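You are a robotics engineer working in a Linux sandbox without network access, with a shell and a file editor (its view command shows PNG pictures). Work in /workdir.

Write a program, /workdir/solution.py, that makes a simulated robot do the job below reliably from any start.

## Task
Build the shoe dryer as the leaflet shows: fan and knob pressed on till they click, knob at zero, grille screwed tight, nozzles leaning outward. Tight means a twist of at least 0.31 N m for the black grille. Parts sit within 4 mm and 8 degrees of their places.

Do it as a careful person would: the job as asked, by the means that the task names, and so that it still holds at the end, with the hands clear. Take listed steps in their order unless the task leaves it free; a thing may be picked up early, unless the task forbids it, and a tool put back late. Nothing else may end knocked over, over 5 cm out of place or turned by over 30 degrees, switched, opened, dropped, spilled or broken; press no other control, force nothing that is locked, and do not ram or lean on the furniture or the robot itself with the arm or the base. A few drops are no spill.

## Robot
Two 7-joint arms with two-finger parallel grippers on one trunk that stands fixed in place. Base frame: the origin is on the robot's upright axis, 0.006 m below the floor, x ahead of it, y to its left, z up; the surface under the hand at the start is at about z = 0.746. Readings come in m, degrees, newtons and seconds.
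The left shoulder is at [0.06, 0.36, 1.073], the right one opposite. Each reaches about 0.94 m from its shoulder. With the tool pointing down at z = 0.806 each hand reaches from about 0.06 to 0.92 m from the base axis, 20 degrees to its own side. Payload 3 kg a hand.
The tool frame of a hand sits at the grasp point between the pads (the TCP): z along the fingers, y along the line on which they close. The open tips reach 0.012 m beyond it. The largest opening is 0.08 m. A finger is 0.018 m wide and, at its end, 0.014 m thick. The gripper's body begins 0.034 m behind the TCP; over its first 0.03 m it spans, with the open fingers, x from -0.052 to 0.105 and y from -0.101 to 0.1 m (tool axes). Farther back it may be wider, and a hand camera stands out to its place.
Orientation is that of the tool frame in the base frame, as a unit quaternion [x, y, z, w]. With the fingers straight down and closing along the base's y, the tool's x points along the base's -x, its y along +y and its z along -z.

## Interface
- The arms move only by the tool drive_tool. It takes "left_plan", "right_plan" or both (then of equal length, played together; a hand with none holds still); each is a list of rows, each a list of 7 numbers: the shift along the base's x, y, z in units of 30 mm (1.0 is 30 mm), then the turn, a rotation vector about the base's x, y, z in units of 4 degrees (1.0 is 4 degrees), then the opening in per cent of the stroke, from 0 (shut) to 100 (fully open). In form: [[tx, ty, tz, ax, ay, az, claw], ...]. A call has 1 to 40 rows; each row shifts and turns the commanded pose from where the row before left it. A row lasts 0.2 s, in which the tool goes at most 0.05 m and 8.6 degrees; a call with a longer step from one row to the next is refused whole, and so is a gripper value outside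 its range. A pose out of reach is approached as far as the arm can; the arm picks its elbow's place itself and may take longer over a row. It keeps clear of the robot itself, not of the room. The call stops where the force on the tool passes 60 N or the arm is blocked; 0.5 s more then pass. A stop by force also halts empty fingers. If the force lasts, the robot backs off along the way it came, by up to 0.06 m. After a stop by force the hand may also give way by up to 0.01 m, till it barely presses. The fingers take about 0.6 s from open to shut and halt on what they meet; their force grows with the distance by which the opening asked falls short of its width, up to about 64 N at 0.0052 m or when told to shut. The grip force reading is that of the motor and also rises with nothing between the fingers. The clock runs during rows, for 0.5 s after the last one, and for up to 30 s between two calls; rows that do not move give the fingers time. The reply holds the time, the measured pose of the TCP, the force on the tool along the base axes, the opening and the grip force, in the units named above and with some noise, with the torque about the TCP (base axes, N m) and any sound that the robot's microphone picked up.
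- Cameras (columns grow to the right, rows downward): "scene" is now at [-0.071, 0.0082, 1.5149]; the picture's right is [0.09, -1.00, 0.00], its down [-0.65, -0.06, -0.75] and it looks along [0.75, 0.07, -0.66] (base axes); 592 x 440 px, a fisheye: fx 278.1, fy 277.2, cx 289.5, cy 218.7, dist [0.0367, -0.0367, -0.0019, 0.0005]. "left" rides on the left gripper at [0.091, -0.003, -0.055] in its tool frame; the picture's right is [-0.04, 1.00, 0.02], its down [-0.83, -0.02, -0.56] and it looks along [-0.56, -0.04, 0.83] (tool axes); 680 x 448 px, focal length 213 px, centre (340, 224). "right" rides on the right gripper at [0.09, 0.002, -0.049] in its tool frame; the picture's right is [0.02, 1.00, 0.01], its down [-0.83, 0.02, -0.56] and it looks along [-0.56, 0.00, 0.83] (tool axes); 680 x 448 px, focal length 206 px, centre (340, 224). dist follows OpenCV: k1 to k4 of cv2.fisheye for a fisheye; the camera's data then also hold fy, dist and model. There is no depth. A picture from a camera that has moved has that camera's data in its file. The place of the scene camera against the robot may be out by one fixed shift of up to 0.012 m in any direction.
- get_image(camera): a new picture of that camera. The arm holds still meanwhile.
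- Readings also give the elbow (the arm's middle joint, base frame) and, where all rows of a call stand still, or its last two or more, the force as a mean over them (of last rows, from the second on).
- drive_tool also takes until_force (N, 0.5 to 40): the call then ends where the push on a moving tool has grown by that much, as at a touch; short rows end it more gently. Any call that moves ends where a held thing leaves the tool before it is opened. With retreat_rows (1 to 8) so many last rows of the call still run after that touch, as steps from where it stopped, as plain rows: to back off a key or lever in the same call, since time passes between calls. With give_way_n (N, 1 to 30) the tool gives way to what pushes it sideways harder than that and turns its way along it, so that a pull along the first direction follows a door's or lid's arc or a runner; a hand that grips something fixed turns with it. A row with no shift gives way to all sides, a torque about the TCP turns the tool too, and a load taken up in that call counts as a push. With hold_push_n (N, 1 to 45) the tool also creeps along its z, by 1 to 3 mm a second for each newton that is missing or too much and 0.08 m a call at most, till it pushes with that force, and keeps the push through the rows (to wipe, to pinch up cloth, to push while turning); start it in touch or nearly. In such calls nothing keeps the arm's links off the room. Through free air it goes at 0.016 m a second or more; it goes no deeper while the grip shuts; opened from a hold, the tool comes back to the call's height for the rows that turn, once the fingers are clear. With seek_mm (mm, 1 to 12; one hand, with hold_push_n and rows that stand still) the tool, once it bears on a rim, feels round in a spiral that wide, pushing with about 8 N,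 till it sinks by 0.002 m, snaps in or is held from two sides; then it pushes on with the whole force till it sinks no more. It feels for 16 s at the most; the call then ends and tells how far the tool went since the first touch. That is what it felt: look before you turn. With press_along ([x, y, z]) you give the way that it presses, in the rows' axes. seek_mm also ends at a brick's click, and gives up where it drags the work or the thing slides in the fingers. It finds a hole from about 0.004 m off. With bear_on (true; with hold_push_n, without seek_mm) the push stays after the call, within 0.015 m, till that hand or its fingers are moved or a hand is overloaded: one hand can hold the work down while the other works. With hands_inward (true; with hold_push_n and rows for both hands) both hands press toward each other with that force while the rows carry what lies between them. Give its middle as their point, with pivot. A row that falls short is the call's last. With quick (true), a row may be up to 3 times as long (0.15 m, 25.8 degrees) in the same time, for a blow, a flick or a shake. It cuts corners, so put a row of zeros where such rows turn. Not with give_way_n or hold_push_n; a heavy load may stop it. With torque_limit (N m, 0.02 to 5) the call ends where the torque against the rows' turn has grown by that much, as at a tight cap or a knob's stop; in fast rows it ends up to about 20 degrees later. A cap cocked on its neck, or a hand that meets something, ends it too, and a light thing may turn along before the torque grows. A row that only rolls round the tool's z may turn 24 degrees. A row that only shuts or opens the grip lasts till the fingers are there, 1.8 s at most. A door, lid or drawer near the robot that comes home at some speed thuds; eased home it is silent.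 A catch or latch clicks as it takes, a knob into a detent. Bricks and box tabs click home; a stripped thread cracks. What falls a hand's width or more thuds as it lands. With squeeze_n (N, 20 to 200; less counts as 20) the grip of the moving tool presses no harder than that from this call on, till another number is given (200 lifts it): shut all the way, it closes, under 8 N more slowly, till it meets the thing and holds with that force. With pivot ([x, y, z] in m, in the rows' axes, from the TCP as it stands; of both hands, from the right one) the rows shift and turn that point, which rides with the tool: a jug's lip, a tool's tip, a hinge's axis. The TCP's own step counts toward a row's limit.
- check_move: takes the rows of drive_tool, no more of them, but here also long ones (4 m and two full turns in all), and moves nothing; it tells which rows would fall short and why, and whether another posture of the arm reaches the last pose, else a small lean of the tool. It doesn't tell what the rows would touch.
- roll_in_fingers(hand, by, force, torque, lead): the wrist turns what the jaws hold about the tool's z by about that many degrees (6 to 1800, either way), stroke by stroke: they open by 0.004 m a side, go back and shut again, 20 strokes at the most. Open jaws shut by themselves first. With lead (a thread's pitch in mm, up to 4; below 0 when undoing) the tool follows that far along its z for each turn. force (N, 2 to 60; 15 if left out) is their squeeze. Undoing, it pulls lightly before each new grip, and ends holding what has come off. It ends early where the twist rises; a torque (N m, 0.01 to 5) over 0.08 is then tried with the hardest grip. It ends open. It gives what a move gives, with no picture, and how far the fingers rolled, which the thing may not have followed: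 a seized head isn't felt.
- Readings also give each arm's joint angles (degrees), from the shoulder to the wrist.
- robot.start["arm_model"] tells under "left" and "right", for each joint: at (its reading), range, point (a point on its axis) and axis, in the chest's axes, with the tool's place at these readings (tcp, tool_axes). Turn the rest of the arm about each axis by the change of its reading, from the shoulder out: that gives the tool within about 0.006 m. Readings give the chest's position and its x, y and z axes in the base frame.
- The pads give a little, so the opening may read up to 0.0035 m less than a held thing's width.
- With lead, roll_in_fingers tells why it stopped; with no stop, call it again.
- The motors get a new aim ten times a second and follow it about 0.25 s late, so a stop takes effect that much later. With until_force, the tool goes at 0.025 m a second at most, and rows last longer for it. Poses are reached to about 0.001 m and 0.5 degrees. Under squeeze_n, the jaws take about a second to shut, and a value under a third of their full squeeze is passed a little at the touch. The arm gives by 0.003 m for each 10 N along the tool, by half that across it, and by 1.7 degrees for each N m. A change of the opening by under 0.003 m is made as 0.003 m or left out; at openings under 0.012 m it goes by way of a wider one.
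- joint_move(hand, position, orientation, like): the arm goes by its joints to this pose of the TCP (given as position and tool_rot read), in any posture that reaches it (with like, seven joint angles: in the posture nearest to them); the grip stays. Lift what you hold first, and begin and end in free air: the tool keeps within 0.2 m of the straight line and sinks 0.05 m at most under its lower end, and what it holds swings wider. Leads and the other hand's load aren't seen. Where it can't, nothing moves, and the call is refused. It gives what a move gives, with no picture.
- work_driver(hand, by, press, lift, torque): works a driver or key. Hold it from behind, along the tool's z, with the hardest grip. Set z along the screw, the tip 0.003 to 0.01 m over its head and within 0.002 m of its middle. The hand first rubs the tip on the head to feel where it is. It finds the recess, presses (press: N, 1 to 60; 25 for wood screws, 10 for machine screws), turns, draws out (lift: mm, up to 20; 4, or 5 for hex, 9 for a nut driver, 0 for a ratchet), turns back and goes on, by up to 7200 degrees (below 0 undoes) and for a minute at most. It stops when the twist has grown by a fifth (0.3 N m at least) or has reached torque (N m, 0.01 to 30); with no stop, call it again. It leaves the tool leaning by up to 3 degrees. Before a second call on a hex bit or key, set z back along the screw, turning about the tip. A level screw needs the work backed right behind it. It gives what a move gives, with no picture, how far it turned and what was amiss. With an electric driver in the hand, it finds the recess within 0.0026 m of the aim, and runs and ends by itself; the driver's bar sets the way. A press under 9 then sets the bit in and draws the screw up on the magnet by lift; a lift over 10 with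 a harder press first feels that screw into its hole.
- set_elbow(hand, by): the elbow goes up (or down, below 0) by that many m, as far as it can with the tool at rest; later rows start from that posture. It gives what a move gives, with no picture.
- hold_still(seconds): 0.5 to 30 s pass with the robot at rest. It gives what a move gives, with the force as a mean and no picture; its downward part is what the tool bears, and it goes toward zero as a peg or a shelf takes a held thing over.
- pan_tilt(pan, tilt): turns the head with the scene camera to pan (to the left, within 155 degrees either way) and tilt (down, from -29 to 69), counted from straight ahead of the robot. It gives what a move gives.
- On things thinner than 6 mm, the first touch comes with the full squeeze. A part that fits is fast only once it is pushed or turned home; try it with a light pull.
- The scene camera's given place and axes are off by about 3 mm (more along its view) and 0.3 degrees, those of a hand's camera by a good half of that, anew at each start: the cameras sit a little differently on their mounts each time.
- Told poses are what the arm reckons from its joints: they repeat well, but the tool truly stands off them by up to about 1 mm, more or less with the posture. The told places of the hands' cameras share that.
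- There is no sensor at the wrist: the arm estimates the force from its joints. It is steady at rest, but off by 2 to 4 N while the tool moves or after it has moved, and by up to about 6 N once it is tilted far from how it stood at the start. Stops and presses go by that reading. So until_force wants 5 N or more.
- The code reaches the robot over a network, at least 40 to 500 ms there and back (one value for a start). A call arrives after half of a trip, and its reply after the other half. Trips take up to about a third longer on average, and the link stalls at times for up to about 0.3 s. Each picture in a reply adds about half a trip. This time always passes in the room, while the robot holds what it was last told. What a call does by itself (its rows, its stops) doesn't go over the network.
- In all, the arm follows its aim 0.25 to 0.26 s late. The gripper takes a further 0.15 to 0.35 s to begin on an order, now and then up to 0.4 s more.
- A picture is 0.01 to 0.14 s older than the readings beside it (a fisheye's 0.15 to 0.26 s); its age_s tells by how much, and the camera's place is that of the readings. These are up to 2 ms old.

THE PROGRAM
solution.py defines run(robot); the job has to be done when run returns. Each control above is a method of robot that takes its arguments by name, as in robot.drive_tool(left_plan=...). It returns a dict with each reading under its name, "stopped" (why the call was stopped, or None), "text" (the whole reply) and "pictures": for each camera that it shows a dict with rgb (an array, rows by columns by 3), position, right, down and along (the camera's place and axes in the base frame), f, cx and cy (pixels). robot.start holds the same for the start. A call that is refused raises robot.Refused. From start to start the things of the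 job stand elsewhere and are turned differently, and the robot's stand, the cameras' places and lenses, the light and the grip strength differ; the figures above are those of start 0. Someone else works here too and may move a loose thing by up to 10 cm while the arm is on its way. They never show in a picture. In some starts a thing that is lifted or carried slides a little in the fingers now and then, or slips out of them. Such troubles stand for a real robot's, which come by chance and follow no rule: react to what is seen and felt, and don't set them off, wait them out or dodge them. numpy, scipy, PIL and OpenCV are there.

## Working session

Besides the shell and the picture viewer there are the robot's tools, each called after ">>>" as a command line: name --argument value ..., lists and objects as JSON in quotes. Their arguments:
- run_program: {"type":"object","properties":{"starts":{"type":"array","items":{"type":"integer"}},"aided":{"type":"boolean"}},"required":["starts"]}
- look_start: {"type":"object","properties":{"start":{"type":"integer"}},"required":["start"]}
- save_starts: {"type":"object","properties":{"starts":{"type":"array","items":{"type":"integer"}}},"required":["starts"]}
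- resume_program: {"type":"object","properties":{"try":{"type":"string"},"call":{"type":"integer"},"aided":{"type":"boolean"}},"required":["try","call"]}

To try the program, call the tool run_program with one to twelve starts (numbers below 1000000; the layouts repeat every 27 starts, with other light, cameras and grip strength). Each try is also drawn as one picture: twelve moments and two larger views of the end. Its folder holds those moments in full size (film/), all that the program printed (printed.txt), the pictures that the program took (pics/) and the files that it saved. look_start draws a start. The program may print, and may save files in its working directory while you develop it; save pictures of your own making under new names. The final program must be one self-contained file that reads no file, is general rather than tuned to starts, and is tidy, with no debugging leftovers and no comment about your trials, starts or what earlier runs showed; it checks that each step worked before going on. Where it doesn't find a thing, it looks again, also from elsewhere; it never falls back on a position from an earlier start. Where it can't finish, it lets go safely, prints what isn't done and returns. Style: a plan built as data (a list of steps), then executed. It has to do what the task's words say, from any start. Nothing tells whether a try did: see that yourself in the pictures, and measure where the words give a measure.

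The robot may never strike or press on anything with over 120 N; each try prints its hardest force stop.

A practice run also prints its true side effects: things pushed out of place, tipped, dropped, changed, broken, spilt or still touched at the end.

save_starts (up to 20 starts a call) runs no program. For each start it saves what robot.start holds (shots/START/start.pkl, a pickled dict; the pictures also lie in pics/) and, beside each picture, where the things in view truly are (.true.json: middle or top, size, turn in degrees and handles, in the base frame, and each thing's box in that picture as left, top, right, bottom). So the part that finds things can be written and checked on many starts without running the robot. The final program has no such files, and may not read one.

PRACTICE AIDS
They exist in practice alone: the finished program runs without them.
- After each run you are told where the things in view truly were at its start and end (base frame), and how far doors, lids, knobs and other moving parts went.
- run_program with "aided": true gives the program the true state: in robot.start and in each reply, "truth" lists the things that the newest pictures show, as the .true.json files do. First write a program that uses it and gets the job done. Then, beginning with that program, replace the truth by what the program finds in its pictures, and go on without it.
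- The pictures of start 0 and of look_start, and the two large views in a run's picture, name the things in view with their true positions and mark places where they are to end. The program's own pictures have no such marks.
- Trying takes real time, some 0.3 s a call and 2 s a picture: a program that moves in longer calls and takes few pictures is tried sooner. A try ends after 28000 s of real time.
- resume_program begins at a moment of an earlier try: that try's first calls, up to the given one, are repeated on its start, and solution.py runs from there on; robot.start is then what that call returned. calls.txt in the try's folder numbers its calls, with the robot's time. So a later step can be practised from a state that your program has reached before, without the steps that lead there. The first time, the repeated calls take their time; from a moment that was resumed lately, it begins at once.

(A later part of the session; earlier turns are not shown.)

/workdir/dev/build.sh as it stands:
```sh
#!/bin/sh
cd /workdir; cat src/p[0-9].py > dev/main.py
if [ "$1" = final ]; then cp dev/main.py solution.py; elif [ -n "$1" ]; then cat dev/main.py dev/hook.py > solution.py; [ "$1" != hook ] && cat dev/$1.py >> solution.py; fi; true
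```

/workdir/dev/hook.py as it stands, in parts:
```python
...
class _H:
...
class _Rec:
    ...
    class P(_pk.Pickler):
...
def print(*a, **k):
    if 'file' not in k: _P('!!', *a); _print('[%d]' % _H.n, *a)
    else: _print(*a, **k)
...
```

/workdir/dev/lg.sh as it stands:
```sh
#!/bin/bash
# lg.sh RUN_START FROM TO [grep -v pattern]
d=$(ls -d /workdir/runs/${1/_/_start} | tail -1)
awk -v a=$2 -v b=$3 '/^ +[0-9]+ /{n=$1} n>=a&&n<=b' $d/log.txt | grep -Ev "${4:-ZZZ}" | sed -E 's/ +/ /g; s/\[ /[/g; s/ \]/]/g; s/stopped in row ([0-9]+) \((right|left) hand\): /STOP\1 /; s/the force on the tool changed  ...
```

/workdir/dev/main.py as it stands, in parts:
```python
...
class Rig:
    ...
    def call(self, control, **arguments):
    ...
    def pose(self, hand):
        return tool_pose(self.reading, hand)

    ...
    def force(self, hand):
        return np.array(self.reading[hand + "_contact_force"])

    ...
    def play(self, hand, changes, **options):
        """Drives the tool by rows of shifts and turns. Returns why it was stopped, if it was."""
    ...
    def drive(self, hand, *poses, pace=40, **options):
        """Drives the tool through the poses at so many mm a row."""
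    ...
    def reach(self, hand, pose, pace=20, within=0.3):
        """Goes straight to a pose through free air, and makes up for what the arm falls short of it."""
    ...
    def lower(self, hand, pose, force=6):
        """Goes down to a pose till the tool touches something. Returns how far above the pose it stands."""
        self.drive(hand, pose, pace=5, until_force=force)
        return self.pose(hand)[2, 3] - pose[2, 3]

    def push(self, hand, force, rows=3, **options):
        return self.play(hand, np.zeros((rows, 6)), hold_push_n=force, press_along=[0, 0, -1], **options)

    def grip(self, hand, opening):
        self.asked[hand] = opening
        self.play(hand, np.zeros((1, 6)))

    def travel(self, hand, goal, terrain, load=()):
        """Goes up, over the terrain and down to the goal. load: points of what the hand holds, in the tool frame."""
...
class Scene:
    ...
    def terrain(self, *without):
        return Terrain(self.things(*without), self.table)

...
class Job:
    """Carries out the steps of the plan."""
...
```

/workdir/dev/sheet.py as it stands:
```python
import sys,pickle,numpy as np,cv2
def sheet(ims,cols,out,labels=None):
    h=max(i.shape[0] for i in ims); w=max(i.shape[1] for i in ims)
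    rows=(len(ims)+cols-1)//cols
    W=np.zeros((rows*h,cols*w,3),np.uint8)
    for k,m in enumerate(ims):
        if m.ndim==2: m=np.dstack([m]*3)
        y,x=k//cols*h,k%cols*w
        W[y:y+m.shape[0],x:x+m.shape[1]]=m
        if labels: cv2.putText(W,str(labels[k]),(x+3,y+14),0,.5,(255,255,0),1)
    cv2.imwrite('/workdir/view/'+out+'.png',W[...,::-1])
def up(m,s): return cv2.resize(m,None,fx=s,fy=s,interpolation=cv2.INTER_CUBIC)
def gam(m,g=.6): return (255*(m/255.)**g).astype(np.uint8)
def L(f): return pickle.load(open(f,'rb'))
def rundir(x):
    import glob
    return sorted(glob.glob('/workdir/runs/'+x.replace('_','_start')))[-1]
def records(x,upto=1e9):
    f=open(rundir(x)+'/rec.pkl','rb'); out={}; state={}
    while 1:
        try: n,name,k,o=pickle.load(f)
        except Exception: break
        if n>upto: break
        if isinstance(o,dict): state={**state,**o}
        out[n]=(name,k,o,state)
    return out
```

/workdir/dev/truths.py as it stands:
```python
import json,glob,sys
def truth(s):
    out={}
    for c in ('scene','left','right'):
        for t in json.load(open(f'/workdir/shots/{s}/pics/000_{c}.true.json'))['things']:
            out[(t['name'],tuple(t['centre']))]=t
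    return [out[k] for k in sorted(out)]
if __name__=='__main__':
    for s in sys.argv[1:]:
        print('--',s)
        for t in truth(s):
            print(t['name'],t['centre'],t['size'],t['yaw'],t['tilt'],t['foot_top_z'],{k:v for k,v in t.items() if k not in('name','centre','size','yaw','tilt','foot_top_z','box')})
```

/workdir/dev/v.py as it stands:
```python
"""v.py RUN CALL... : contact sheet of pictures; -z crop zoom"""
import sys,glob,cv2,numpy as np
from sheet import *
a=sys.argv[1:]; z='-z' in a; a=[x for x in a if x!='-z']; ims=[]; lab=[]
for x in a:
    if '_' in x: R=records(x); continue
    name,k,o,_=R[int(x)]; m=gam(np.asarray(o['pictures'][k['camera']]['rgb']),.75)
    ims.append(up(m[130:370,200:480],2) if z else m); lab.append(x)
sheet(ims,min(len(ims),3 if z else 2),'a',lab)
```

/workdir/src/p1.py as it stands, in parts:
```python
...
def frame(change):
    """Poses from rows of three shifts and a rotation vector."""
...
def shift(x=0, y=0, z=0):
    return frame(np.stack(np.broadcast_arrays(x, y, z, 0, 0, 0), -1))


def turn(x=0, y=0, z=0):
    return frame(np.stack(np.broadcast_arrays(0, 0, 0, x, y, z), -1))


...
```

```bash
cd /workdir; dev/lg.sh 015_19 150 158;  dev/lg.sh 015_19 226 232; dev/lg.sh 015_19 250 283 'img|base moved' ; echo; dev/lg.sh 015_26 98 101;  dev/lg.sh 015_26 186 223 'reach|img|base'
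```

```text
 150 t242 L pick/travel/drive 37 [-29.9 307.3 10.3] -> [651.8 447.2 866.7] F [-0.8 1.2 1.2] Tz 0.04 w35.3
 151 t243 L travel/reach/drive 3 [-0.6 -0.1 -70.7] -> [650.9 447. 795.9] F [-0.7 1.6 0.7] Tz 0.16 w35.3
 152 img left pick/look
 like knob 0.39 err [0.1 -0.3 -0.1] yaw -3 tilt 0.1/0
 153 t244 L pick/reach/drive 1 [-0.4 -0.7 -16.9] -> [650.3 446.5 779.] F [-1.7 0. 0.7] Tz 0.2 w35.3
 154 t245 L pick/reach/drive 1 [0.2 -0.2 -0.] -> [650.3 446.2 779.2] F [-1.7 0.2 0.8] Tz 0.19 w35.3
 155 t246 L pick/reach/drive 1 [0.2 0.1 -0.2] -> [651.6 446. 779.] F [-1.3 1. 1.2] Tz 0.16 w35.3
 156 t247 L pick/lower/drive 4 [-1.1 0.3 -18.6] until_force=6 -> [649.9 446.4 760.3] F [-0.7 2. 0.5] Tz 0.24 w35.3
 157 img left pick/look
 like knob 0.21 err [0.1 -0.3 -0.5] yaw -5 tilt 0.2/0
!! knob: the part is not where it was
== STEP knob 1 call 157 t 246.9 cpu 36
 158 t249 L fly/travel/drive 7 [0. 0. 170.8] -> [649.1 446.2 930.4] F [0.9 0.6 1.7] Tz -0.01 w79.5
 226 img left pick/look
 like cartridge 0.41 err [-0.5 0.2 -1.] yaw -0 tilt 1.5/0
 227 t340 L pick/reach/drive 1 [-0.3 0.9 -17.] -> [616.9 -233.9 808.6] F [-1.8 0.9 2.6] Tz -0.1 w34.7
 228 t341 L pick/reach/drive 1 [0.3 0.1 0.] -> [617.1 -233.6 808.4] F [-1.9 1. 2.1] Tz -0.08 w34.7
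 229 t342 L pick/reach/drive 1 [0.1 -0.2 0.2] -> [618.2 -233.4 808.3] F [-1.6 0.6 1.9] Tz -0.1 w34.7
 230 t343 L pick/lower/drive 4 [-1. -0.4 -18.6] until_force=6 -> [616.1 -234.7 789.8] F [-0.1 1.3 1.7] Tz 0.07 w34.7
 231 img left pick/look
 like cartridge 0.22 err [-0.5 0.4 -1.] yaw 0 tilt 1.6/0
!! first cartridge: the part is not where it was
== STEP first cartridge 1 call 231 t 343.4 cpu 39
 232 t345 L fly/travel/drive 6 [-0. 0. 136.] -> [616.8 -233.9 925.6] F [-0.7 0.6 2.5] Tz 0.03 w34.7
 250 t376 L pick/lower/drive 4 [0.1 0.9 -19.] until_force=6 -> [617.3 -233.4 790.1] F [-2.6 1.4 -0.5] Tz 0.13 w34.7
 like cartridge 0.26 err [-0.4 0.4 -0.9] yaw -0 tilt 1.6/0
 252 t376 L pick/reach/drive 1 [-0.1 -0.3 -0.3] -> [617.7 -233.5 789.8] F [-1.7 1.3 0.] Tz 0.13 w34.7
 253 t378 L pick/close_on/grip 1 [0. 0. 0.] -> [617.1 -234.1 788.9] F [-2.2 1.1 -0.2] Tz 0.11 w22.4
 254 t379 L pick/drive 3 [0. 0. 20.] -> [616.8 -233.7 809.3] F [-1.6 -0.1 0.] Tz -0.13 w22.4
 like cartridge 0.26 err [-0.7 0.9 -0.5] yaw 0 tilt 1.6/1
 like cartridge 0.28 err [-0.8 0.6 -0.6] yaw 0 tilt 2.1/1
 like cartridge 0.4 err [-1.8 1.6 -2.4] yaw 0 tilt 2.8/1
 held moved [-1.2 0. 1.7 -0.1 1.2 0.]
 256 t387 L carry/travel/drive 38 [62.1 452.9 74.2] -> [679.4 219.5 883.4] F [-2.1 2.2 1.6] Tz -0.02 w22.4
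 257 t388 L travel/reach/drive 1 [-0.5 -0.3 -21.1] -> [678.9 218.7 863.2] F [0.1 3.1 1.9] Tz -0.03 w22.4
 like cartridge 0.45 err [0.8 2.5 -2.4] yaw 0 tilt 0.6/3
 like cartridge 0.47 err [0.7 2.5 -2.5] yaw -0 tilt 0.5/3
 like cartridge 0.49 err [0.4 1.9 -1.9] yaw -0 tilt 2.1/3
 held moved [0. 0. 0. 0. -0. -0.]
 like base 0.38 err [0.3 0.2 1.8] yaw 0 tilt 0.1/0
 259 t389 L insert/reach/drive 2 [-0.2 0.8 -18.1] -> [678.5 219.7 844.1] F [-0.1 2.1 2.4] Tz 0.02 w22.4
 like cartridge 0.44 err [1. 2.7 -2.5] yaw 0 tilt 0.4/3
 like cartridge 0.49 err [1.3 2.8 -2.5] yaw -0 tilt 0.8/3
 like cartridge 0.55 err [0.8 1.3 -1.] yaw -0 tilt 4.6/3
 held moved [-0. -0.2 -1.6 0.4 -4.3 0.1]
 like base 0.41 err [0.4 0.1 1.7] yaw 0 tilt 0.1/0
 261 t390 L insert/reach/drive 1 [1.1 2.6 -2.7] -> [680.1 222.6 841.6] F [-0.4 0.4 2.9] Tz -0.05 w22.4
 262 t391 L insert/reach/drive 1 [-0.5 -0.3 -0.2] -> [680.1 222. 841.2] F [0.2 0.1 1.9] Tz -0.02 w22.4
 263 t392 L insert/reach/drive 1 [-0.5 0.3 0.2] -> [678.9 221.9 841.5] F [0.7 0.3 1.3] Tz -0.1 w22.4
 264 t393 L insert/lower/drive 9 [0.7 0.4 -41.8] until_force=6 -> [679.9 223.2 830.] F [4. 0.7 -1.8] Tz 0.01 w22.4 STOP4 force
 265 t400 L insert/push 3 [0. 0. 0.] hold_push_n=8 seek_mm=4 -> [678.4 224.1 823.7] F [1. 0.1 0.7] Tz -0.19 w22.4 the left tool went since the first touch: [-0.0017, 0.0011, -0.0057] STOP3 i
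 266 t401 L insert/unload/push 3 [0. 0. 0.] hold_push_n=2 -> [678.5 224.1 823.7] F [0.3 -0.3 3.2] Tz -0.13 w22.4
 like cartridge 0.38 err [0.8 0.8 -1.3] yaw -0 tilt 1.3/2
 like cartridge 0.5 err [0.5 0.9 -1.3] yaw -0 tilt 1.4/2
 like cartridge 0.52 err [0.4 0.7 -1.1] yaw -0 tilt 1.6/2
 held moved [-0.1 0.3 -0.1 0. 0.1 0.1]
 like base 0.41 err [-0.1 0.4 1.7] yaw -0 tilt 0.1/0
 268 t402 L insert/drive 2 [0. 0. 5.] -> [678. 224.2 823.8] F [2.5 -0.1 -7.7] Tz -0.12 w22.4
 269 t403 L insert/reach/drive 4 [1.2 -1.8 17.6] -> [679.4 219.9 841.4] F [1.1 -3.3 -8.8] Tz -0.27 w22.4
 270 t404 L insert/reach/drive 1 [-0.2 2.5 -0.] -> [679.2 222.3 841.5] F [0.2 -4. -8.6] Tz -0.22 w22.4
 271 t406 L insert/lower/drive 9 [0. 0.1 -41.8] until_force=6 -> [680.4 226.9 826.2] F [1.7 2.4 -2.8] Tz 0.03 w22.4 STOP5 force
 272 t415 L insert/push 3 [0. 0. 0.] hold_push_n=8 seek_mm=4 -> [679.7 227.8 815.7] F [2.3 0.9 -0.7] Tz 0.07 w22.4 the left tool went since the first touch: [-0.0008, 0.001, -0.0099] STOP3 i
 273 t416 L insert/unload/push 3 [0. 0. 0.] hold_push_n=2 -> [679.7 227.8 815.7] F [1.2 1. 2.3] Tz 0.02 w22.4
 like cartridge 0.43 err [0.5 0.7 -1.3] yaw -0 tilt 0.8/2
 like cartridge 0.49 err [0.7 0.5 -1.3] yaw -0 tilt 0.9/2
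 like cartridge 0.51 err [0.7 0.5 -1.2] yaw 0 tilt 1.2/2
 held moved [0.1 -0.3 0. 0.1 0. 0.1]
 like base 0.41 err [0.2 0.2 1.7] yaw 0 tilt 0.1/0
 275 t417 L insert/drive 2 [0. 0. 5.] -> [679.4 227.2 817.3] F [1.3 0.6 -6.6] Tz 0.04 w22.4
 276 t419 L insert/reach/drive 5 [0.5 -0.8 24.1] -> [679.9 227.4 844.5] F [-0.4 -2.6 -10.3] Tz -0.23 w22.8
 277 t419 L insert/reach/drive 1 [-0. -1. -3.1] -> [679.9 227.7 843.6] F [-1.8 1.6 -6.4] Tz -0.18 w22.8
 278 t420 L insert/reach/drive 1 [-0. -1.3 -2.2] -> [681.3 227.6 841.6] F [-0.9 3.5 -5.] Tz -0.06 w22.8
 279 t422 L insert/lower/drive 9 [-1.4 -1.2 -41.9] until_force=6 -> [680.3 226.9 819.1] F [0.3 2.3 -5.4] Tz -0.14 w22.8 STOP7 force
 280 t439 L insert/push 3 [0. 0. 0.] hold_push_n=8 seek_mm=4 -> [679.3 225.7 821.5] F [-3.5 -6.2 0.5] Tz 0.22 w22.8 the left tool went since the first touch: [-0.001, -0.0009, 0.0016]
 281 t440 L insert/unload/push 3 [0. 0. 0.] hold_push_n=2 -> [679.4 227.7 824.] F [-2.5 -1.7 -6.5] Tz 0.01 w22.8
 like cartridge 0.37 err [1.1 0.5 -1.] yaw -0 tilt 0.5/1
 like cartridge 0.44 err [0.7 0.4 -1.1] yaw -0 tilt 0.2/1
 like cartridge 0.48 err [0.9 0.9 -1.] yaw 0 tilt 2.2/1
 held moved [-0. 0.4 0.1 -0. -0.3 -0.]
 like base 0.2 err [1.5 -2.3 -0.4] yaw -1 tilt 0.1/1
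!! first cartridge: the base is not where it was
== STEP first cartridge 2 call 282 t 440.4 cpu 41
 283 t442 L carry/travel/drive 3 [0. 0. 57.6] -> [680.5 230.5 881.5] F [-0.4 0.4 -8.3] Tz -0.3 w22.8

 98 t151 R pick/reach/drive 1 [0. 0.1 0.2] -> [583.8 213.8 790.2] F [2.1 2.1 1.] Tz -0.02 w21.4
 99 t152 R pick/reach/drive 1 [-0.4 0.6 -0.4] -> [583.7 214.9 790.4] F [0.9 0.9 0.6] Tz -0.14 w21.4
 100 t153 R pick/lower/drive 4 [-0.3 -0.5 -17.2] until_force=6 -> [582.2 214.4 771.7] F [1. 2.5 0.9] Tz 0.02 w21.4
 101 img right pick/look
 like grille 0.19 err [0.3 -0.4 0.1] yaw 0 tilt 0.3/0
!! grille: the part is not where it was
== STEP grille 1 call 101 t 153.2 cpu 32
 like knob 0.64 err [0.8 0.3 -1.5] yaw 2 tilt 0.1/0
 like knob 0.67 err [0.7 0.3 -1.6] yaw 2 tilt 0.2/0
 like knob 0.71 err [1.3 0.5 -2.3] yaw 2 tilt 0.6/0
 held moved [-0. 0. 0. 0. 0. -0.]
 191 t315 L insert/lower/drive 4 [0.3 -0.5 -16.4] until_force=6 -> [603.8 6. 813.1] F [1.1 -0.9 0.6] Tz -0.18 w25.7 STOP3 force
 192 t320 L insert/push 3 [0. 0. 0.] hold_push_n=8 seek_mm=4 -> [604.8 5.8 806.3] F [0.3 -1.5 1.2] Tz -0.06 w25.7 the left tool went since the first touch: [0.0007, -0.0002, 0.0001] STOP3 it
 193 t321 L insert/unload/push 3 [0. 0. 0.] hold_push_n=2 -> [604.9 6. 806.3] F [0.1 -1.6 1.3] Tz -0.06 w25.7
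 like knob 0.58 err [0.4 0.2 -2.] yaw 2 tilt 0.4/1
 like knob 0.68 err [0.6 0.4 -2.] yaw 2 tilt 0.0/1
 like knob 0.66 err [1.4 0.6 -2.6] yaw 2 tilt 1.1/1
 held moved [-0.4 0.1 -0.1 0. -0.4 0.2]
 195 t323 L insert/push 3 [0. 0. 0.] hold_push_n=20 -> [604.9 6. 806.] F [-8. 3.6 19.5] Tz -0.09 w25.7
 196 t324 L insert/unload/push 3 [0. 0. 0.] hold_push_n=2 -> [604.9 6. 806.3] F [0.2 -1.4 1.] Tz -0.09 w25.7
 197 t325 L insert/release/grip 1 [0. 0. 0.] -> [604.9 6. 806.3] F [0.3 -1.5 0.7] Tz -0.06 w35.7
 198 t326 L insert/release/drive 3 [0. -0. 34.1] -> [605.5 6.2 840.3] F [-0.6 -1.6 -0.9] Tz -0.16 w35.7
 199 t328 L press/grip 1 [0. 0. 0.] -> [605.1 6.3 840.3] F [-0.7 -1.5 -0.3] Tz -0.04 w0.0
 200 t329 L press/lower/drive 10 [0. 0. -45.] until_force=6 -> [605.5 6. 821.1] F [0. -0.4 0.6] Tz -0.05 w0.0 STOP6 force
 201 t332 L press/push 8 [0. 0. 0.] hold_push_n=30 -> [606.8 5.9 820.] F [-7.8 5.5 29.6] Tz -0.23 w0.0
 202 t334 L press/push 8 [0. 0. 0.] hold_push_n=45 -> [606.8 5.9 819.9] F [-14.4 9.2 44.3] Tz -0.25 w0.0
 203 t335 L press/unload/push 3 [0. 0. 0.] hold_push_n=2 -> [605.6 5.9 820.8] F [0.5 -0.4 3.2] Tz -0.19 w0.0
 204 t336 L press/drive 4 [0. 0. 40.] -> [604.8 6.2 858.4] F [-0.7 -1. 0.1] Tz -0.19 w0.0
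!! knob: no click
== STEP knob 1 call 204 t 336.2 cpu 36
 205 t338 L fly/travel/drive 3 [0. -0. 61.9] -> [604.6 6.4 920.6] F [0.1 -1.4 -0.2] Tz -0.08 w80.0
 206 t341 L fly/travel/drive 15 [1.7 58. 83.5] -> [606.5 63.8 1004.4] F [-1.4 -1.6 0.1] Tz -0.19 w80.0
 208 t344 L fly/travel/drive 10 [-57.8 -40.7 -0.3] -> [549.5 23.1 1004.] F [-0.5 -0.8 -0.3] Tz -0.16 w80.0
 210 t347 L fly/travel/drive 10 [24.1 -66.3 0.1] -> [573.2 -42.6 1003.5] F [-0.6 1. -1.3] Tz -0.11 w80.0
 like fan None err [-0.2 -0.3 0.4] yaw 2 tilt 0.1/0
 like filter 0.51 err [-0.2 -0.5 1.1] yaw 0 tilt 0.1/0
 like grille 0.34 err [-0.3 -0.1 -2.] yaw -0 tilt 0.6/0
 like knob 0.73 err [-0.5 -0.1 -0.6] yaw 2 tilt 0.2/0
 212 t349 L press/grip 1 [0. 0. 0.] -> [573.1 -42.6 1003.8] F [-0.9 0.5 -1.] Tz -0.08 w0.0
 213 t352 L press/lower/drive 10 [0. 0. -45.] until_force=6 -> [573.2 -42.7 959.2] F [-0.6 -0.1 1.] Tz -0.06 w0.0
 214 t354 L press/push 8 [0. 0. 0.] hold_push_n=30 -> [572.9 -43.1 911.1] F [-0.3 1. 0.8] Tz -0.01 w0.0
 215 t356 L press/push 8 [0. 0. 0.] hold_push_n=45 -> [573.2 -43. 862.5] F [-0.9 -1.2 1.7] Tz -0.04 w0.0
 216 t358 L press/unload/push 3 [0. 0. 0.] hold_push_n=2 -> [573.2 -43.1 862.8] F [-0.9 -1.2 1.6] Tz -0.03 w0.0
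 217 t359 L press/drive 4 [0. 0. 40.] -> [572.7 -43. 902.4] F [-0.2 -0.8 0.7] Tz -0.21 w0.0
!! knob: no click
== STEP knob 2 call 217 t 358.9 cpu 36
 218 t360 L press/grip 1 [0. 0. 0.] -> [572.7 -42.9 902.1] F [-0.2 -0.9 0.9] Tz -0.21 w0.0
 219 t362 L press/lower/drive 10 [0. 0. -45.] until_force=6 -> [573.1 -42.7 857.4] F [-0.6 0.2 0.8] Tz -0.04 w0.0
 220 t364 L press/push 8 [0. 0. 0.] hold_push_n=30 -> [573.1 -42.7 809.3] F [-1.1 0.2 0.7] Tz -0.05 w0.0
 221 t367 L press/push 8 [0. 0. 0.] hold_push_n=45 -> [573.1 -43.3 803.3] F [-15. 14.8 45.1] Tz -0.09 w0.0
 222 t368 L press/unload/push 3 [0. 0. 0.] hold_push_n=2 -> [573. -43.1 803.3] F [0.4 -0.7 2.3] Tz -0.02 w0.0
 223 t369 L press/drive 4 [0. 0. 40.] -> [572.8 -42.8 841.9] F [-0.9 0.4 -0.5] Tz -0.29 w0.0
!! knob: no click
```

```bash
cd /workdir/dev && cat > e1.py <<'EOF'
_H.resume='/workdir/runs/015_start10/snap289.pkl'
def _exp(self):
    rig=self.rig; h='left'; rig.reading={**rig.reading,**rig.robot.start}; rig.asked[h]=51; P=rig.pose(h); rng=np.random.default_rng(1)
    def tr():
        o=rig.robot.r.get_image(camera='scene'); T=o['truth']
        return [(t['name'][:4],np.round(np.array(t['centre'])*1000).astype(int).tolist(),t['tilt']) for t in T if 'nozzle board' in t['name'] or ('teal' in t['name'] and t['centre'][1]<.33)]
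    print(tr())
    for k in range(16):
        m='ABCD'[k%4]
        if k%4==0: off=frame([*rng.normal(0,.5,2),0,0,0,rng.normal(0,1)])
        rig.reach(h,P@off,within=.6); rig.grip(h,0); f0=rig.force(h)
        n=16; i=np.arange(n+1); pos=np.zeros((n+1,6)); pos[:,2]=i*8/n
        if m=='A': pos=pos[::8]
        if m=='B': pos[:,5]=2*np.sin(i*np.pi/2)
        if m=='C': pos[1:-1,0]=.8*np.sin(i*np.pi/2)[1:-1]; pos[1:-1,1]=.8*np.cos(i*np.pi/2)[1:-1]
        if m=='D': pos[:,0]=pos[:,1]=.8*np.sin(i*np.pi/2); pos[:,1]*=(-1)**(i//4)
        rig.play(h,np.diff(pos,axis=0)); print(m,rig.force(h)-f0,*[(a,b[2]) for a,b,c in tr()])
        rig.lower(h,shift(z=-8)@rig.pose(h)); rig.grip(h,51)
    print(tr())
Job.run=_exp; Job.withdraw=lambda s:0
EOF
./build.sh e1; python v.py 015_10 299 304
```

```text
(no output)
```

>>> resume_program --try "015_start10" --call 301 --aided true

```text
start 10: the program ran to its end; ended at 638 s after 123 calls; force stops 0; side effects: the hand isn't clear of dryer nozzle2; picture: runs/016_start10/film.png
truly, at the start (base frame, m): shoe dryer base middle [0.702, 0.073, 0.784], turned -89.0 degrees; short black duct middle [0.739, -0.191, 0.791], turned 92.0 degrees; teal nozzle middle [0.809, 0.446, 0.802], turned -3.0 degrees; short black duct middle [0.772, -0.256, 0.791], turned -69.0 degrees; teal nozzle middle [0.694, 0.418, 0.802], turned -155.0 degrees; long white duct middle [0.83, -0.211, 0.819], turned 77.0 degrees; teal nozzle middle [0.804, 0.28, 0.802], turned -91.0 degrees; long white duct middle [0.744, -0.121, 0.811], turned -133.0 degrees; teal nozzle middle [0.727, 0.282, 0.802], turned -91.0 degrees; yellow charcoal cartridge middle [0.756, -0.325, 0.777], turned -20.0 degrees; yellow charcoal cartridge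 middle [0.609, -0.31, 0.777], turned -88.0 degrees; blue filter middle [0.533, 0.426, 0.761], turned -146.0 degrees; white fan wheel middle [0.633, -0.208, 0.766], turned -88.0 degrees; black grille middle [0.596, 0.295, 0.77], turned 152.0 degrees; orange timer knob middle [0.606, 0.387, 0.762], turned -24.0 degrees; nozzle board middle [0.681, 0.339, 0.756], turned -91.0 degrees
truly, at the end (base frame, m): shoe dryer base middle [0.703, 0.072, 0.784], turned -90.0 degrees; short black duct middle [0.739, -0.191, 0.791], turned 92.0 degrees; teal nozzle middle [0.812, 0.442, 0.802], turned -4.0 degrees; short black duct middle [0.772, -0.256, 0.791], turned -69.0 degrees; teal nozzle middle [0.7, 0.418, 0.802], turned -156.0 degrees; long white duct middle [0.774, -0.007, 0.867], turned 90.0 degrees; teal nozzle middle [0.803, 0.276, 0.806], turned -93.0 degrees; long white duct middle [0.773, 0.152, 0.867], turned -90.0 degrees; teal nozzle middle [0.725, 0.28, 0.802], turned -93.0 degrees; yellow charcoal cartridge middle [0.703, -0.007, 0.794], turned 123.0 degrees; yellow charcoal cartridge middle [0.702, 0.151, 0.794], turned 176.0 degrees; blue filter middle [0.703, 0.072, 0.809], turned 179.0 degrees; white fan wheel middle [0.703, 0.072, 0.787], turned -93.0 degrees; black grille middle [0.703, 0.072, 0.818], turned -178.0 degrees; orange timer knob middle [0.626, 0.072, 0.81], turned -86.0 degrees; nozzle board middle [0.681, 0.338, 0.756], turned -93.0 degrees
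[289] [('teal', [804, 281, 802], 0), ('teal', [727, 282, 802], 0), ('nozz', [681, 339, 756], 0)]
[294] A [-1.9  1.3 -6.2] ('teal', 810) ('teal', 808) ('nozz', 761)
[301] B [-0.7  1.6 -4.4] ('teal', 810) ('teal', 807) ('nozz', 760)
[308] C [ 0.2 -0.5 -4.3] ('teal', 810) ('teal', 807) ('nozz', 760)
[315] D [-0.8 -1.7 -5.2] ('teal', 810) ('teal', 807) ('nozz', 760)
[322] A [ 0. -1. -3.] ('teal', 812) ('teal', 809) ('nozz', 761)
[329] B [-0.7 -0.1 -5.2] ('teal', 811) ('teal', 807) ('nozz', 760)
[336] C [ 0.8 -0.2 -4.2] ('teal', 811) ('teal', 807) ('nozz', 760)
[340] D [-0.1  0.8 -3.8] ('teal', 811) ('teal', 807) ('nozz', 760)
[347] A [ 1.  -1.3 -5. ] ('teal', 812) ('teal', 808) ('nozz', 761)
[352] B [ 1.3 -0.9 -4.3] ('teal', 812) ('teal', 807) ('nozz', 760)
[357] C [-0.3  0.1 -3.6] ('teal', 811) ('teal', 806) ('nozz', 760)
[364] D [-0.7  1.  -3.2] ('teal', 812) ('teal', 807) ('nozz', 760)
[371] A [ 1.4 -1.7 -4.2] ('teal', 813) ('teal', 808) ('nozz', 761)
[378] B [ 2.6 -0.3 -5.1] ('teal', 812) ('teal', 807) ('nozz', 760)
[385] C [-0.6  1.1 -4.1] ('teal', 812) ('teal', 807) ('nozz', 760)
[392] D [ 0.4  1.5 -5.1] ('teal', 812) ('teal', 807) ('nozz', 760)
[394] [('teal', [803, 276, 806], 1), ('teal', [725, 280, 802], 0), ('nozz', [681, 338, 756], 0)]
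[394] Not done: first high nozzle, second high nozzle, first short duct, second short duct, first low nozzle, second low nozzle
[394] time 637.6 cpu 1
```

```bash
cd /workdir/dev && python - <<'EOF'
from truths import truth
import numpy as np
for s in range(27):
    T=truth(s); o=f'{s}:'
    for b in [t for t in T if 'board' in t['name']]:
        c=np.array(b['centre']); a=np.radians(b['yaw']); R=np.array([[np.cos(a),-np.sin(a)],[np.sin(a),np.cos(a)]])
        o+=f" {b['name'][:4]} {np.round(c[:2]*1000)} {np.round(np.array(b['size'])*1000)} {b['yaw']}"
        for t in T:
            if b['name'][:4] in t['name'] and t is not b and abs((t['yaw']-b['yaw']+90)%180-90)<=1 and t['tilt']<5: o+=' '+t['name'][:2]+str(np.round((np.array(t['centre'][:2])-c[:2])@R*1000))+'%d'%round((t['foot_top_z'][0]-b['foot_top_z'][0])*1000)
    print(o)
EOF
```

```text
0: duct [ 659. -197.] [215. 293.  20.] -95.0
1: duct [ 695. -184.] [203. 277.  18.] -96.0
2: duct [ 711. -277.] [204. 278.  19.] -102.0
3: duct [ 646. -136.] [207. 282.  19.] -103.0
4: nozz [811. 203.] [244. 294.  20.] -98.0 te[-55.  44.]8 te[ 54. 119.]8 te[-55. 118.]8
5: duct [ 810. -249.] [219. 298.  20.] -77.0
6: duct [ 720. -192.] [210. 286.  19.] -96.0
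7: duct [ 800. -184.] [211. 287.  19.] -84.0
8: nozz [641. 304.] [239. 310.  19.] -63.0 te[-54.  46.]7 te[ 53. 124.]7
9: nozz [659. 480.] [231. 277.  20.] -80.0 te[52. 42.]8 te[-52. 111.]8 te[ 52. 111.]8
10: nozz [681. 339.] [258. 309.  20.] -91.0 te[56. 47.]8 te[ 57. 124.]8
11: duct [ 663. -309.] [204. 279.  19.] -95.0
12: nozz [633. 336.] [241. 302.  20.] -97.0 te[-54.  46.]8 te[ 54. 121.]8 te[-54. 121.]8
13: nozz [678. 355.] [259. 290.  21.] -87.0 te[57. 43.]9 te[ 57. 116.]9
14: duct [ 701. -153.] [214. 291.  19.] -83.0
15: duct [ 695. -226.] [211. 287.  19.] -89.0
16: nozz [629. 521.] [244. 294.  19.] -73.0 te[ 54. 117.]8
17: duct [ 673. -252.] [205. 280.  19.] -98.0
18: duct [ 673. -176.] [210. 286.  19.] -93.0
19: duct [ 719. -166.] [205. 279.  19.] -88.0
20: duct [ 713. -189.] [219. 299.  20.] -90.0
21: duct [ 632. -274.] [210. 286.  19.] -96.0
22: nozz [644. 299.] [252. 313.  20.] -64.0 te[55. 48.]8 te[ 55. 126.]8
23: nozz [644. 584.] [253. 283.  19.] -83.0 te[57. 42.]7
24: duct [722.  39.] [213. 291.  19.] -81.0
25: duct [704.  -8.] [209. 285.  19.] -80.0
26: nozz [705. 301.] [257. 277.  21.] -84.0 te[57. 41.]9 te[ 57. 111.]9
```

View /workdir/view/a.png

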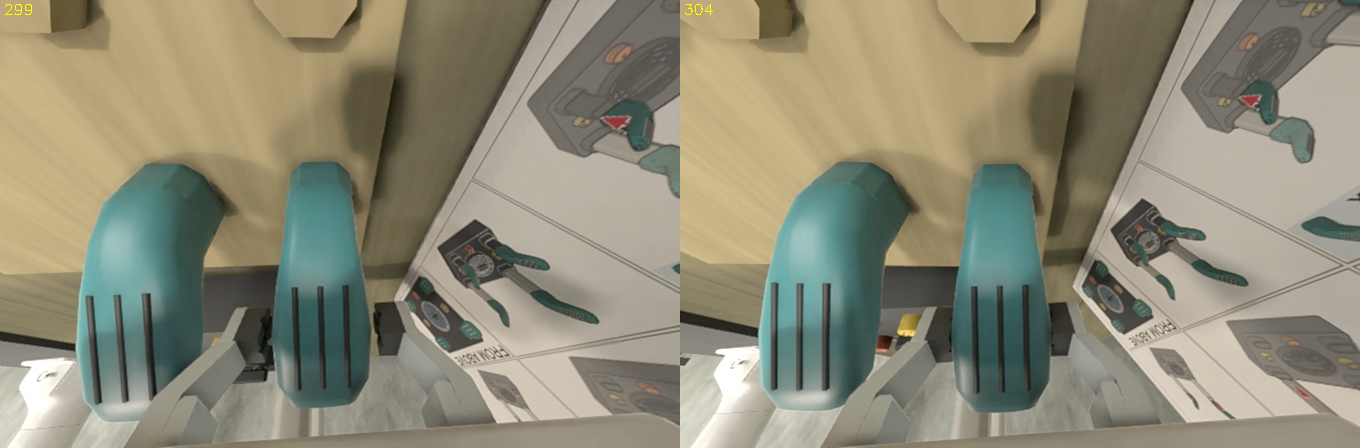

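```bash
cd /workdir/dev && cat > e1.py <<'EOF'
_H.resume='/workdir/runs/015_start10/snap289.pkl'
def _exp(self):
    rig=self.rig; sc=self.scene; h='left'; rig.reading={**rig.reading,**rig.robot.start}; rig.asked[h]=51; P=rig.pose(h); rng=np.random.default_rng(1)
    def tr():
        o=rig.robot.r.get_image(camera='left'); T=o['truth']
        return [(t['name'][:4],np.round(np.array(t['centre'])*1000).astype(int).tolist(),t['tilt']) for t in T if 'nozzle board' in t['name'] or ('teal' in t['name'] and t['centre'][1]<.33)]
    def F():
        o=rig.call('hold_still',seconds=.6); return o['left_mean force'],o['left_torque']
    rig.asked['right']=0; G=shift(600,240,sc.table+18)@turn(z=60)@turn(y=135)
    rig.travel('right',shift(z=30)@G,sc.terrain()); print(rig.lower('right',shift(z=-5)@G)); rig.play('right',np.array([[0,0,-6,0,0,0.]])); print(rig.force('right'))
    print('open',F()); rig.grip(h,0); print('shut',F())
    for k in range(9):
        rig.play(h,np.array([[0,0,1.5,0,0,0.]])); print((rig.pose(h)-P)[:3,3],F(),tr())
    for k in range(5):
        rig.play(h,np.array([[0,0,-2.5,0,0,0.]])); print((rig.pose(h)-P)[:3,3],F(),tr())
Job.run=_exp; Job.withdraw=lambda s:0
EOF
./build.sh e1
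```

```text
(no output)
```

>>> resume_program --try "015_start10" --call 301 --aided true

```text
start 10: the program ran to its end; ended at 535 s after 52 calls; force stops 0; side effects: dryer nozzle2 is still touched; dryer base is still touched; picture: runs/017_start10/film.png
truly, at the start (base frame, m): shoe dryer base middle [0.702, 0.073, 0.784], turned -89.0 degrees; short black duct middle [0.739, -0.191, 0.791], turned 92.0 degrees; teal nozzle middle [0.809, 0.446, 0.802], turned -3.0 degrees; short black duct middle [0.772, -0.256, 0.791], turned -69.0 degrees; teal nozzle middle [0.694, 0.418, 0.802], turned -155.0 degrees; long white duct middle [0.83, -0.211, 0.819], turned 77.0 degrees; teal nozzle middle [0.804, 0.28, 0.802], turned -91.0 degrees; long white duct middle [0.744, -0.121, 0.811], turned -133.0 degrees; teal nozzle middle [0.727, 0.282, 0.802], turned -91.0 degrees; yellow charcoal cartridge middle [0.756, -0.325, 0.777], turned -20.0 degrees; yellow charcoal cartridge middle [0.609, -0.31, 0.777], turned -88.0 degrees; blue filter middle [0.533, 0.426, 0.761], turned -146.0 degrees; white fan wheel middle [0.633, -0.208, 0.766], turned -88.0 degrees; black grille middle [0.596, 0.295, 0.77], turned 152.0 degrees; orange timer knob middle [0.606, 0.387, 0.762], turned -24.0 degrees; nozzle board middle [0.681, 0.339, 0.756], turned -91.0 degrees
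truly, at the end (base frame, m): shoe dryer base middle [0.703, 0.072, 0.784], turned -90.0 degrees; teal nozzle middle [0.81, 0.445, 0.802], turned -3.0 degrees; teal nozzle middle [0.694, 0.417, 0.802], turned -155.0 degrees; long white duct middle [0.774, -0.007, 0.867], turned 90.0 degrees; teal nozzle middle [0.804, 0.28, 0.804], turned -91.0 degrees; long white duct middle [0.773, 0.152, 0.867], turned -90.0 degrees; teal nozzle middle [0.726, 0.281, 0.802], turned -91.0 degrees; yellow charcoal cartridge middle [0.702, 0.151, 0.794], turned 176.0 degrees; black grille middle [0.703, 0.072, 0.818], turned -178.0 degrees; orange timer knob middle [0.626, 0.072, 0.81], turned -86.0 degrees; nozzle board middle [0.681, 0.338, 0.756], turned -91.0 degrees; shoe dryer leaflet middle [0.982, 0.306, 0.879], turned -88.0 degrees
[295] 48.072873420627616
[296] [ 3.2  1.5 11.5]
[297] open ([0.83, 0.38, 1.46], [0.13, -0.05, 0.06])
[299] shut ([0.84, 0.36, 1.41], [0.06, -0.07, 0.09])
[301] [-0.3  0.2  0.4] ([0.77, 0.54, -1.16], [0.05, -0.07, 0.04]) [('teal', [803, 281, 803], 0), ('teal', [726, 282, 802], 0), ('nozz', [681, 339, 756], 0)]
[303] [-0.1 -0.1  1.6] ([1.62, 0.2, -3.84], [-0.1, 0.01, 0.03]) [('teal', [804, 280, 804], 0), ('teal', [726, 282, 803], 0), ('nozz', [681, 338, 757], 0)]
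[305] [-0.1 -0.1  3.1] ([1.93, 0.41, -3.5], [0.0, 0.15, 0.06]) [('teal', [804, 280, 805], 0), ('teal', [726, 281, 804], 0), ('nozz', [681, 338, 758], 0)]
[307] [-0.1 -0.2  5.4] ([1.56, 0.34, -5.49], [-0.1, 0.03, 0.13]) [('teal', [804, 280, 807], 0), ('teal', [726, 281, 805], 1), ('nozz', [681, 338, 759], 1)]
[309] [0.1 0.4 6.5] ([1.38, 1.43, -4.31], [-0.3, -0.02, 0.04]) [('teal', [804, 281, 808], 0), ('teal', [726, 282, 806], 1), ('nozz', [681, 339, 759], 1)]
[311] [-0.1  0.   7.6] ([0.24, 1.2, -4.01], [-0.13, -0.08, 0.18]) [('teal', [803, 280, 810], 0), ('teal', [725, 282, 807], 1), ('nozz', [681, 338, 760], 1)]
[313] [-0.1  0.   9.9] ([1.62, -0.86, -4.34], [-0.01, -0.03, -0.03]) [('teal', [804, 280, 812], 0), ('teal', [725, 281, 808], 2), ('nozz', [681, 338, 761], 2)]
[315] [-0.1 -0.2 10.9] ([1.05, -0.3, -4.41], [0.05, -0.07, -0.08]) [('teal', [803, 280, 813], 0), ('teal', [725, 281, 809], 2), ('nozz', [681, 338, 761], 2)]
[317] [-0.1 -0.3 12.7] ([1.51, 0.78, -6.26], [-0.18, -0.08, 0.04]) [('teal', [803, 280, 815], 0), ('teal', [725, 281, 810], 2), ('nozz', [681, 338, 762], 2)]
[319] [ 0.4  0.7 10.2] ([0.79, 0.84, -4.28], [0.0, 0.04, 0.14]) [('teal', [804, 281, 812], 0), ('teal', [725, 282, 808], 2), ('nozz', [681, 338, 761], 2)]
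[321] [ 0.2 -0.1  7.4] ([1.18, 0.66, -2.02], [0.08, 0.04, 0.14]) [('teal', [804, 280, 810], 0), ('teal', [726, 281, 806], 1), ('nozz', [681, 338, 760], 1)]
[323] [ 0.1 -0.2  5.2] ([2.92, 0.05, -1.56], [0.08, 0.18, 0.13]) [('teal', [804, 280, 808], 0), ('teal', [726, 281, 805], 1), ('nozz', [681, 338, 758], 1)]
[325] [ 0.  -0.3  2.8] ([0.71, 0.7, -2.74], [-0.01, -0.12, 0.11]) [('teal', [804, 280, 805], 0), ('teal', [726, 281, 803], 0), ('nozz', [681, 338, 757], 0)]
[327] [ 0.  -0.2  2.4] ([0.86, 0.25, 2.97], [0.02, 0.01, 0.0]) [('teal', [804, 280, 804], 0), ('teal', [726, 281, 802], 0), ('nozz', [681, 338, 756], 0)]
[327] Not done: first high nozzle, second high nozzle, first short duct, second short duct, first low nozzle, second low nozzle
[327] time 534.4 cpu 1
```

```bash
cd /workdir/dev && cat > e1.py <<'EOF'
_H.resume='/workdir/runs/015_start10/snap289.pkl'
def _exp(self):
    rig=self.rig; sc=self.scene; h='left'; rig.reading={**rig.reading,**rig.robot.start}; rig.asked[h]=51; P=rig.pose(h); rng=np.random.default_rng(1)
    def tr():
        o=rig.robot.get_image(camera='left'); T=o['truth']
        return [(t['name'][:1],np.round(np.array(t['centre'])*1000).astype(int).tolist(),t['tilt']) for t in T if 'nozzle board' in t['name'] or ('teal' in t['name'] and t['centre'][1]<.33)]
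    part=min(sc.loose,key=lambda t:norm(t.middle-P[:3,3])); tr()
    rig.grip(h,0); tr(); piv=part.pose@shift(z=7); g=inv(piv)@P; z=2
    for k in range(9):
        poses=[]
        for a in (4,-4,4,-4): z+=.4; poses.append(shift(z=z)@piv@turn(x=a)@g)
        poses.append(shift(z=z)@P)
        rig.drive(h,*poses,pace=4); print('%.1f'%z,rig.force(h),tr())
    rig.drive(h,shift(z=25)@P,pace=4); print(rig.force(h),tr())
    rig.reach(h,shift(z=14)@P); print(rig.lower(h,P),rig.force(h),tr())
    print(rig.push(h,8,seek_mm=4),(rig.pose(h)-P)[:3,3],rig.force(h),tr())
    for f in (10,14,18,25): rig.push(h,f,rows=6); print((rig.pose(h)-P)[:3,3],rig.force(h),tr())
Job.run=_exp; Job.withdraw=lambda s:0
EOF
./build.sh e1
```

```text
(no output)
```

>>> resume_program --try "015_start10" --call 301 --aided true

```text
start 10: the program ran to its end; ended at 537 s after 38 calls; force stops 0; side effects: dryer nozzle2 is still touched; picture: runs/018_start10/film.png
truly, at the start (base frame, m): shoe dryer base middle [0.702, 0.073, 0.784], turned -89.0 degrees; short black duct middle [0.739, -0.191, 0.791], turned 92.0 degrees; teal nozzle middle [0.809, 0.446, 0.802], turned -3.0 degrees; short black duct middle [0.772, -0.256, 0.791], turned -69.0 degrees; teal nozzle middle [0.694, 0.418, 0.802], turned -155.0 degrees; long white duct middle [0.83, -0.211, 0.819], turned 77.0 degrees; teal nozzle middle [0.804, 0.28, 0.802], turned -91.0 degrees; long white duct middle [0.744, -0.121, 0.811], turned -133.0 degrees; teal nozzle middle [0.727, 0.282, 0.802], turned -91.0 degrees; yellow charcoal cartridge middle [0.756, -0.325, 0.777], turned -20.0 degrees; yellow charcoal cartridge middle [0.609, -0.31, 0.777], turned -88.0 degrees; blue filter middle [0.533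, 0.426, 0.761], turned -146.0 degrees; white fan wheel middle [0.633, -0.208, 0.766], turned -88.0 degrees; black grille middle [0.596, 0.295, 0.77], turned 152.0 degrees; orange timer knob middle [0.606, 0.387, 0.762], turned -24.0 degrees; nozzle board middle [0.681, 0.339, 0.756], turned -91.0 degrees
truly, at the end (base frame, m): shoe dryer base middle [0.703, 0.072, 0.784], turned -90.0 degrees; short black duct middle [0.739, -0.191, 0.791], turned 92.0 degrees; teal nozzle middle [0.809, 0.447, 0.802], turned -2.0 degrees; short black duct middle [0.772, -0.256, 0.791], turned -69.0 degrees; teal nozzle middle [0.695, 0.417, 0.802], turned -154.0 degrees; long white duct middle [0.774, -0.007, 0.867], turned 90.0 degrees; teal nozzle middle [0.805, 0.281, 0.802], turned -90.0 degrees; long white duct middle [0.773, 0.152, 0.867], turned -90.0 degrees; teal nozzle middle [0.728, 0.282, 0.802], turned -90.0 degrees; yellow charcoal cartridge middle [0.703, -0.007, 0.794], turned 123.0 degrees; yellow charcoal cartridge middle [0.702, 0.151, 0.794], turned 176.0 degrees; blue filter middle [0.703, 0.072, 0.809], turned 179.0 degrees; black grille middle [0.703, 0.072, 0.818], turned -178.0 degrees; orange timer knob middle [0.626, 0.072, 0.81], turned -86.0 degrees; nozzle board middle [0.682, 0.338, 0.756], turned -90.0 degrees; shoe dryer leaflet middle [0.982, 0.306, 0.879], turned -88.0 degrees
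[294] 3.6 [ 4.1 -0.2 -4.8] [('t', [804, 281, 805], 0), ('t', [726, 282, 804], 1), ('n', [681, 339, 758], 1)]
[296] 5.2 [ 3.   0.9 -3.7] [('t', [803, 281, 808], 1), ('t', [726, 281, 806], 1), ('n', [681, 337, 759], 1)]
[298] 6.8 [ 0.9  1.4 -3.7] [('t', [804, 281, 809], 1), ('t', [726, 281, 807], 1), ('n', [681, 337, 760], 1)]
[300] 8.4 [ 2.3 -0.7 -3.6] [('t', [803, 280, 811], 2), ('t', [726, 281, 809], 2), ('n', [681, 336, 761], 2)]
[302] 10.0 [ 2.5  0.  -4.6] [('t', [804, 281, 814], 2), ('t', [726, 281, 811], 2), ('n', [681, 336, 763], 2)]
[304] 11.6 [ 1.6 -0.6 -2.6] [('t', [804, 280, 814], 2), ('t', [726, 281, 811], 2), ('n', [681, 336, 763], 2)]
[306] 13.2 [ 2.9  1.6 -2.4] [('t', [803, 280, 815], 2), ('t', [726, 281, 811], 2), ('n', [681, 336, 763], 2)]
[308] 14.8 [ 2.5 -0.6 -3.8] [('t', [804, 280, 817], 2), ('t', [726, 281, 813], 2), ('n', [681, 336, 764], 2)]
[310] 16.4 [ 2.   0.3 -4.8] [('t', [804, 281, 819], 3), ('t', [726, 281, 814], 3), ('n', [681, 336, 765], 3)]
[312] [ 2.4  0.1 -5.5] [('t', [804, 280, 827], 3), ('t', [725, 280, 820], 4), ('n', [682, 335, 770], 4)]
[317] 2.900000000000091 [ 3.   0.1 -1.2] [('t', [804, 280, 805], 1), ('t', [727, 280, 802], 0), ('n', [681, 336, 756], 0)]
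[319] None [ 0.2 -0.3  0.5] [2.4 0.8 4.3] [('t', [804, 281, 803], 1), ('t', [727, 282, 802], 0), ('n', [681, 338, 756], 0)]
[321] [ 0.4 -0.5  0.2] [ 2.  -0.2  6.8] [('t', [804, 281, 803], 1), ('t', [727, 282, 802], 0), ('n', [681, 338, 756], 0)]
[323] [ 0.7 -0.6 -0.4] [ 0.1 -0.4 11.9] [('t', [804, 281, 802], 1), ('t', [727, 282, 802], 0), ('n', [681, 338, 756], 0)]
[325] [ 0.8 -0.4 -0.6] [-0.2  0.2 15.1] [('t', [804, 281, 802], 1), ('t', [728, 282, 802], 0), ('n', [682, 338, 756], 0)]
[327] [ 1.1 -0.4 -0.7] [-1.8 -0.1 23. ] [('t', [805, 281, 802], 1), ('t', [728, 282, 802], 0), ('n', [682, 338, 756], 0)]
[327] Not done: first high nozzle, second high nozzle, first short duct, second short duct, first low nozzle, second low nozzle
[327] time 536.4 cpu 1
```

```bash
cd /workdir/dev && python - <<'EOF'
from truths import truth
import numpy as np
from sheet import *
import glob
def line(s,T):
    B=[t for t in T if 'base' in t['name']][0]; k=B['size'][0]/.24; o=f'{s}: k={k:.3f}'
    for n in('nozzle board','duct board','teal','long'):
        b=[t for t in T if n in t['name'] and t['tilt']<3]
        if b: o+=f" {n[:4]} {np.round(np.array(b[0]['size'])*1000/k)}"
    return o
for s in [*range(32),54,55]:
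    l=line(s,truth(s))
    if 'nozz' in l or s<3: print(l)
for d in glob.glob('../runs/012_*'): print(line(d,[t for f in glob.glob(d+'/*.pkl') for t in L(f)['truth']]))
for x in('015_19','015_26'): print(line(x,[t for r in records(x,40).values() for t in r[2].get('truth') or []]))
EOF
```

```text
0: k=0.975 duct [221. 301.  21.] teal [ 73.  47. 104.] long [ 38.  28. 141.]
1: k=0.925 duct [219. 299.  19.] teal [ 72.  46. 103.] long [ 38.  28. 139.]
2: k=0.929 duct [220. 299.  20.] teal [ 73.  47. 103.] long [ 38.  28. 140.]
4: k=0.958 nozz [255. 307.  21.] teal [ 73.  47. 103.] long [ 38.  28. 140.]
8: k=0.933 nozz [256. 332.  20.] teal [ 73.  47. 103.] long [ 38.  28. 140.]
9: k=0.950 nozz [243. 292.  21.] teal [ 73.  47. 103.] long [ 38.  28. 140.]
10: k=0.925 nozz [279. 334.  22.] teal [ 72.  46. 103.] long [ 38.  28. 139.]
12: k=0.929 nozz [259. 325.  22.] teal [ 73.  47. 103.] long [ 38.  28. 140.]
13: k=0.954 nozz [271. 304.  22.] teal [ 73.  47. 103.] long [ 38.  28. 140.]
16: k=0.946 nozz [258. 311.  20.] teal [ 73.  47. 103.] long [ 38.  27. 140.]
22: k=0.950 nozz [265. 329.  21.] teal [ 73.  47. 103.] long [ 38.  28. 140.]
23: k=0.987 nozz [256. 287.  19.] teal [ 73.  47. 102.]
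26: k=0.979 nozz [262. 283.  21.] teal [ 73.  47. 103.] long [ 38.  28. 140.]
29: k=0.929 nozz [271. 322.  20.] teal [ 73.  47. 103.] long [ 38.  28. 140.]
../runs/012_start2: k=0.929 nozz [271. 322.  20.] duct [220. 299.  20.] teal [ 73.  47. 103.] long [ 38.  28. 140.]
../runs/012_start23: k=0.987 nozz [256. 287.  19.] duct [220. 300.  20.] teal [ 73.  47. 102.]
../runs/012_start9: k=0.950 nozz [243. 292.  21.] duct [220. 299.  20.] teal [ 73.  47. 103.] long [ 38.  28. 140.]
../runs/012_start4: k=0.958 nozz [255. 307.  21.] duct [220. 301.  20.] teal [ 73.  47. 103.] long [ 38.  28. 140.]
../runs/012_start12: k=0.929 nozz [259. 325.  22.] duct [220. 300.  20.] teal [ 73.  47. 103.] long [ 38.  28. 140.]
../runs/012_start5: k=0.996 nozz [262. 289.  20.] duct [220. 299.  20.] teal [ 72.  47. 102.] long [ 38.  28. 140.]
../runs/012_start8: k=0.933 nozz [256. 332.  20.] duct [220. 300.  20.] teal [ 73.  47. 103.] long [ 38.  28. 140.]
../runs/012_start24: k=0.971 nozz [260. 298.  22.] duct [219. 300.  20.] teal [ 73.  47. 103.] long [ 38.  28. 140.]
../runs/012_start16: k=0.946 nozz [258. 311.  20.] duct [220. 300.  20.] teal [ 73.  47. 103.] long [ 38.  27. 140.]
015_19: k=0.933 nozz [268. 302.  21.] duct [220. 299.  20.] teal [ 73.  47. 103.] long [ 38.  28. 139.]
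015_26: k=0.979 nozz [262. 283.  21.] duct [220. 300.  20.] teal [ 73.  47. 103.] long [ 38.  28. 140.]
```

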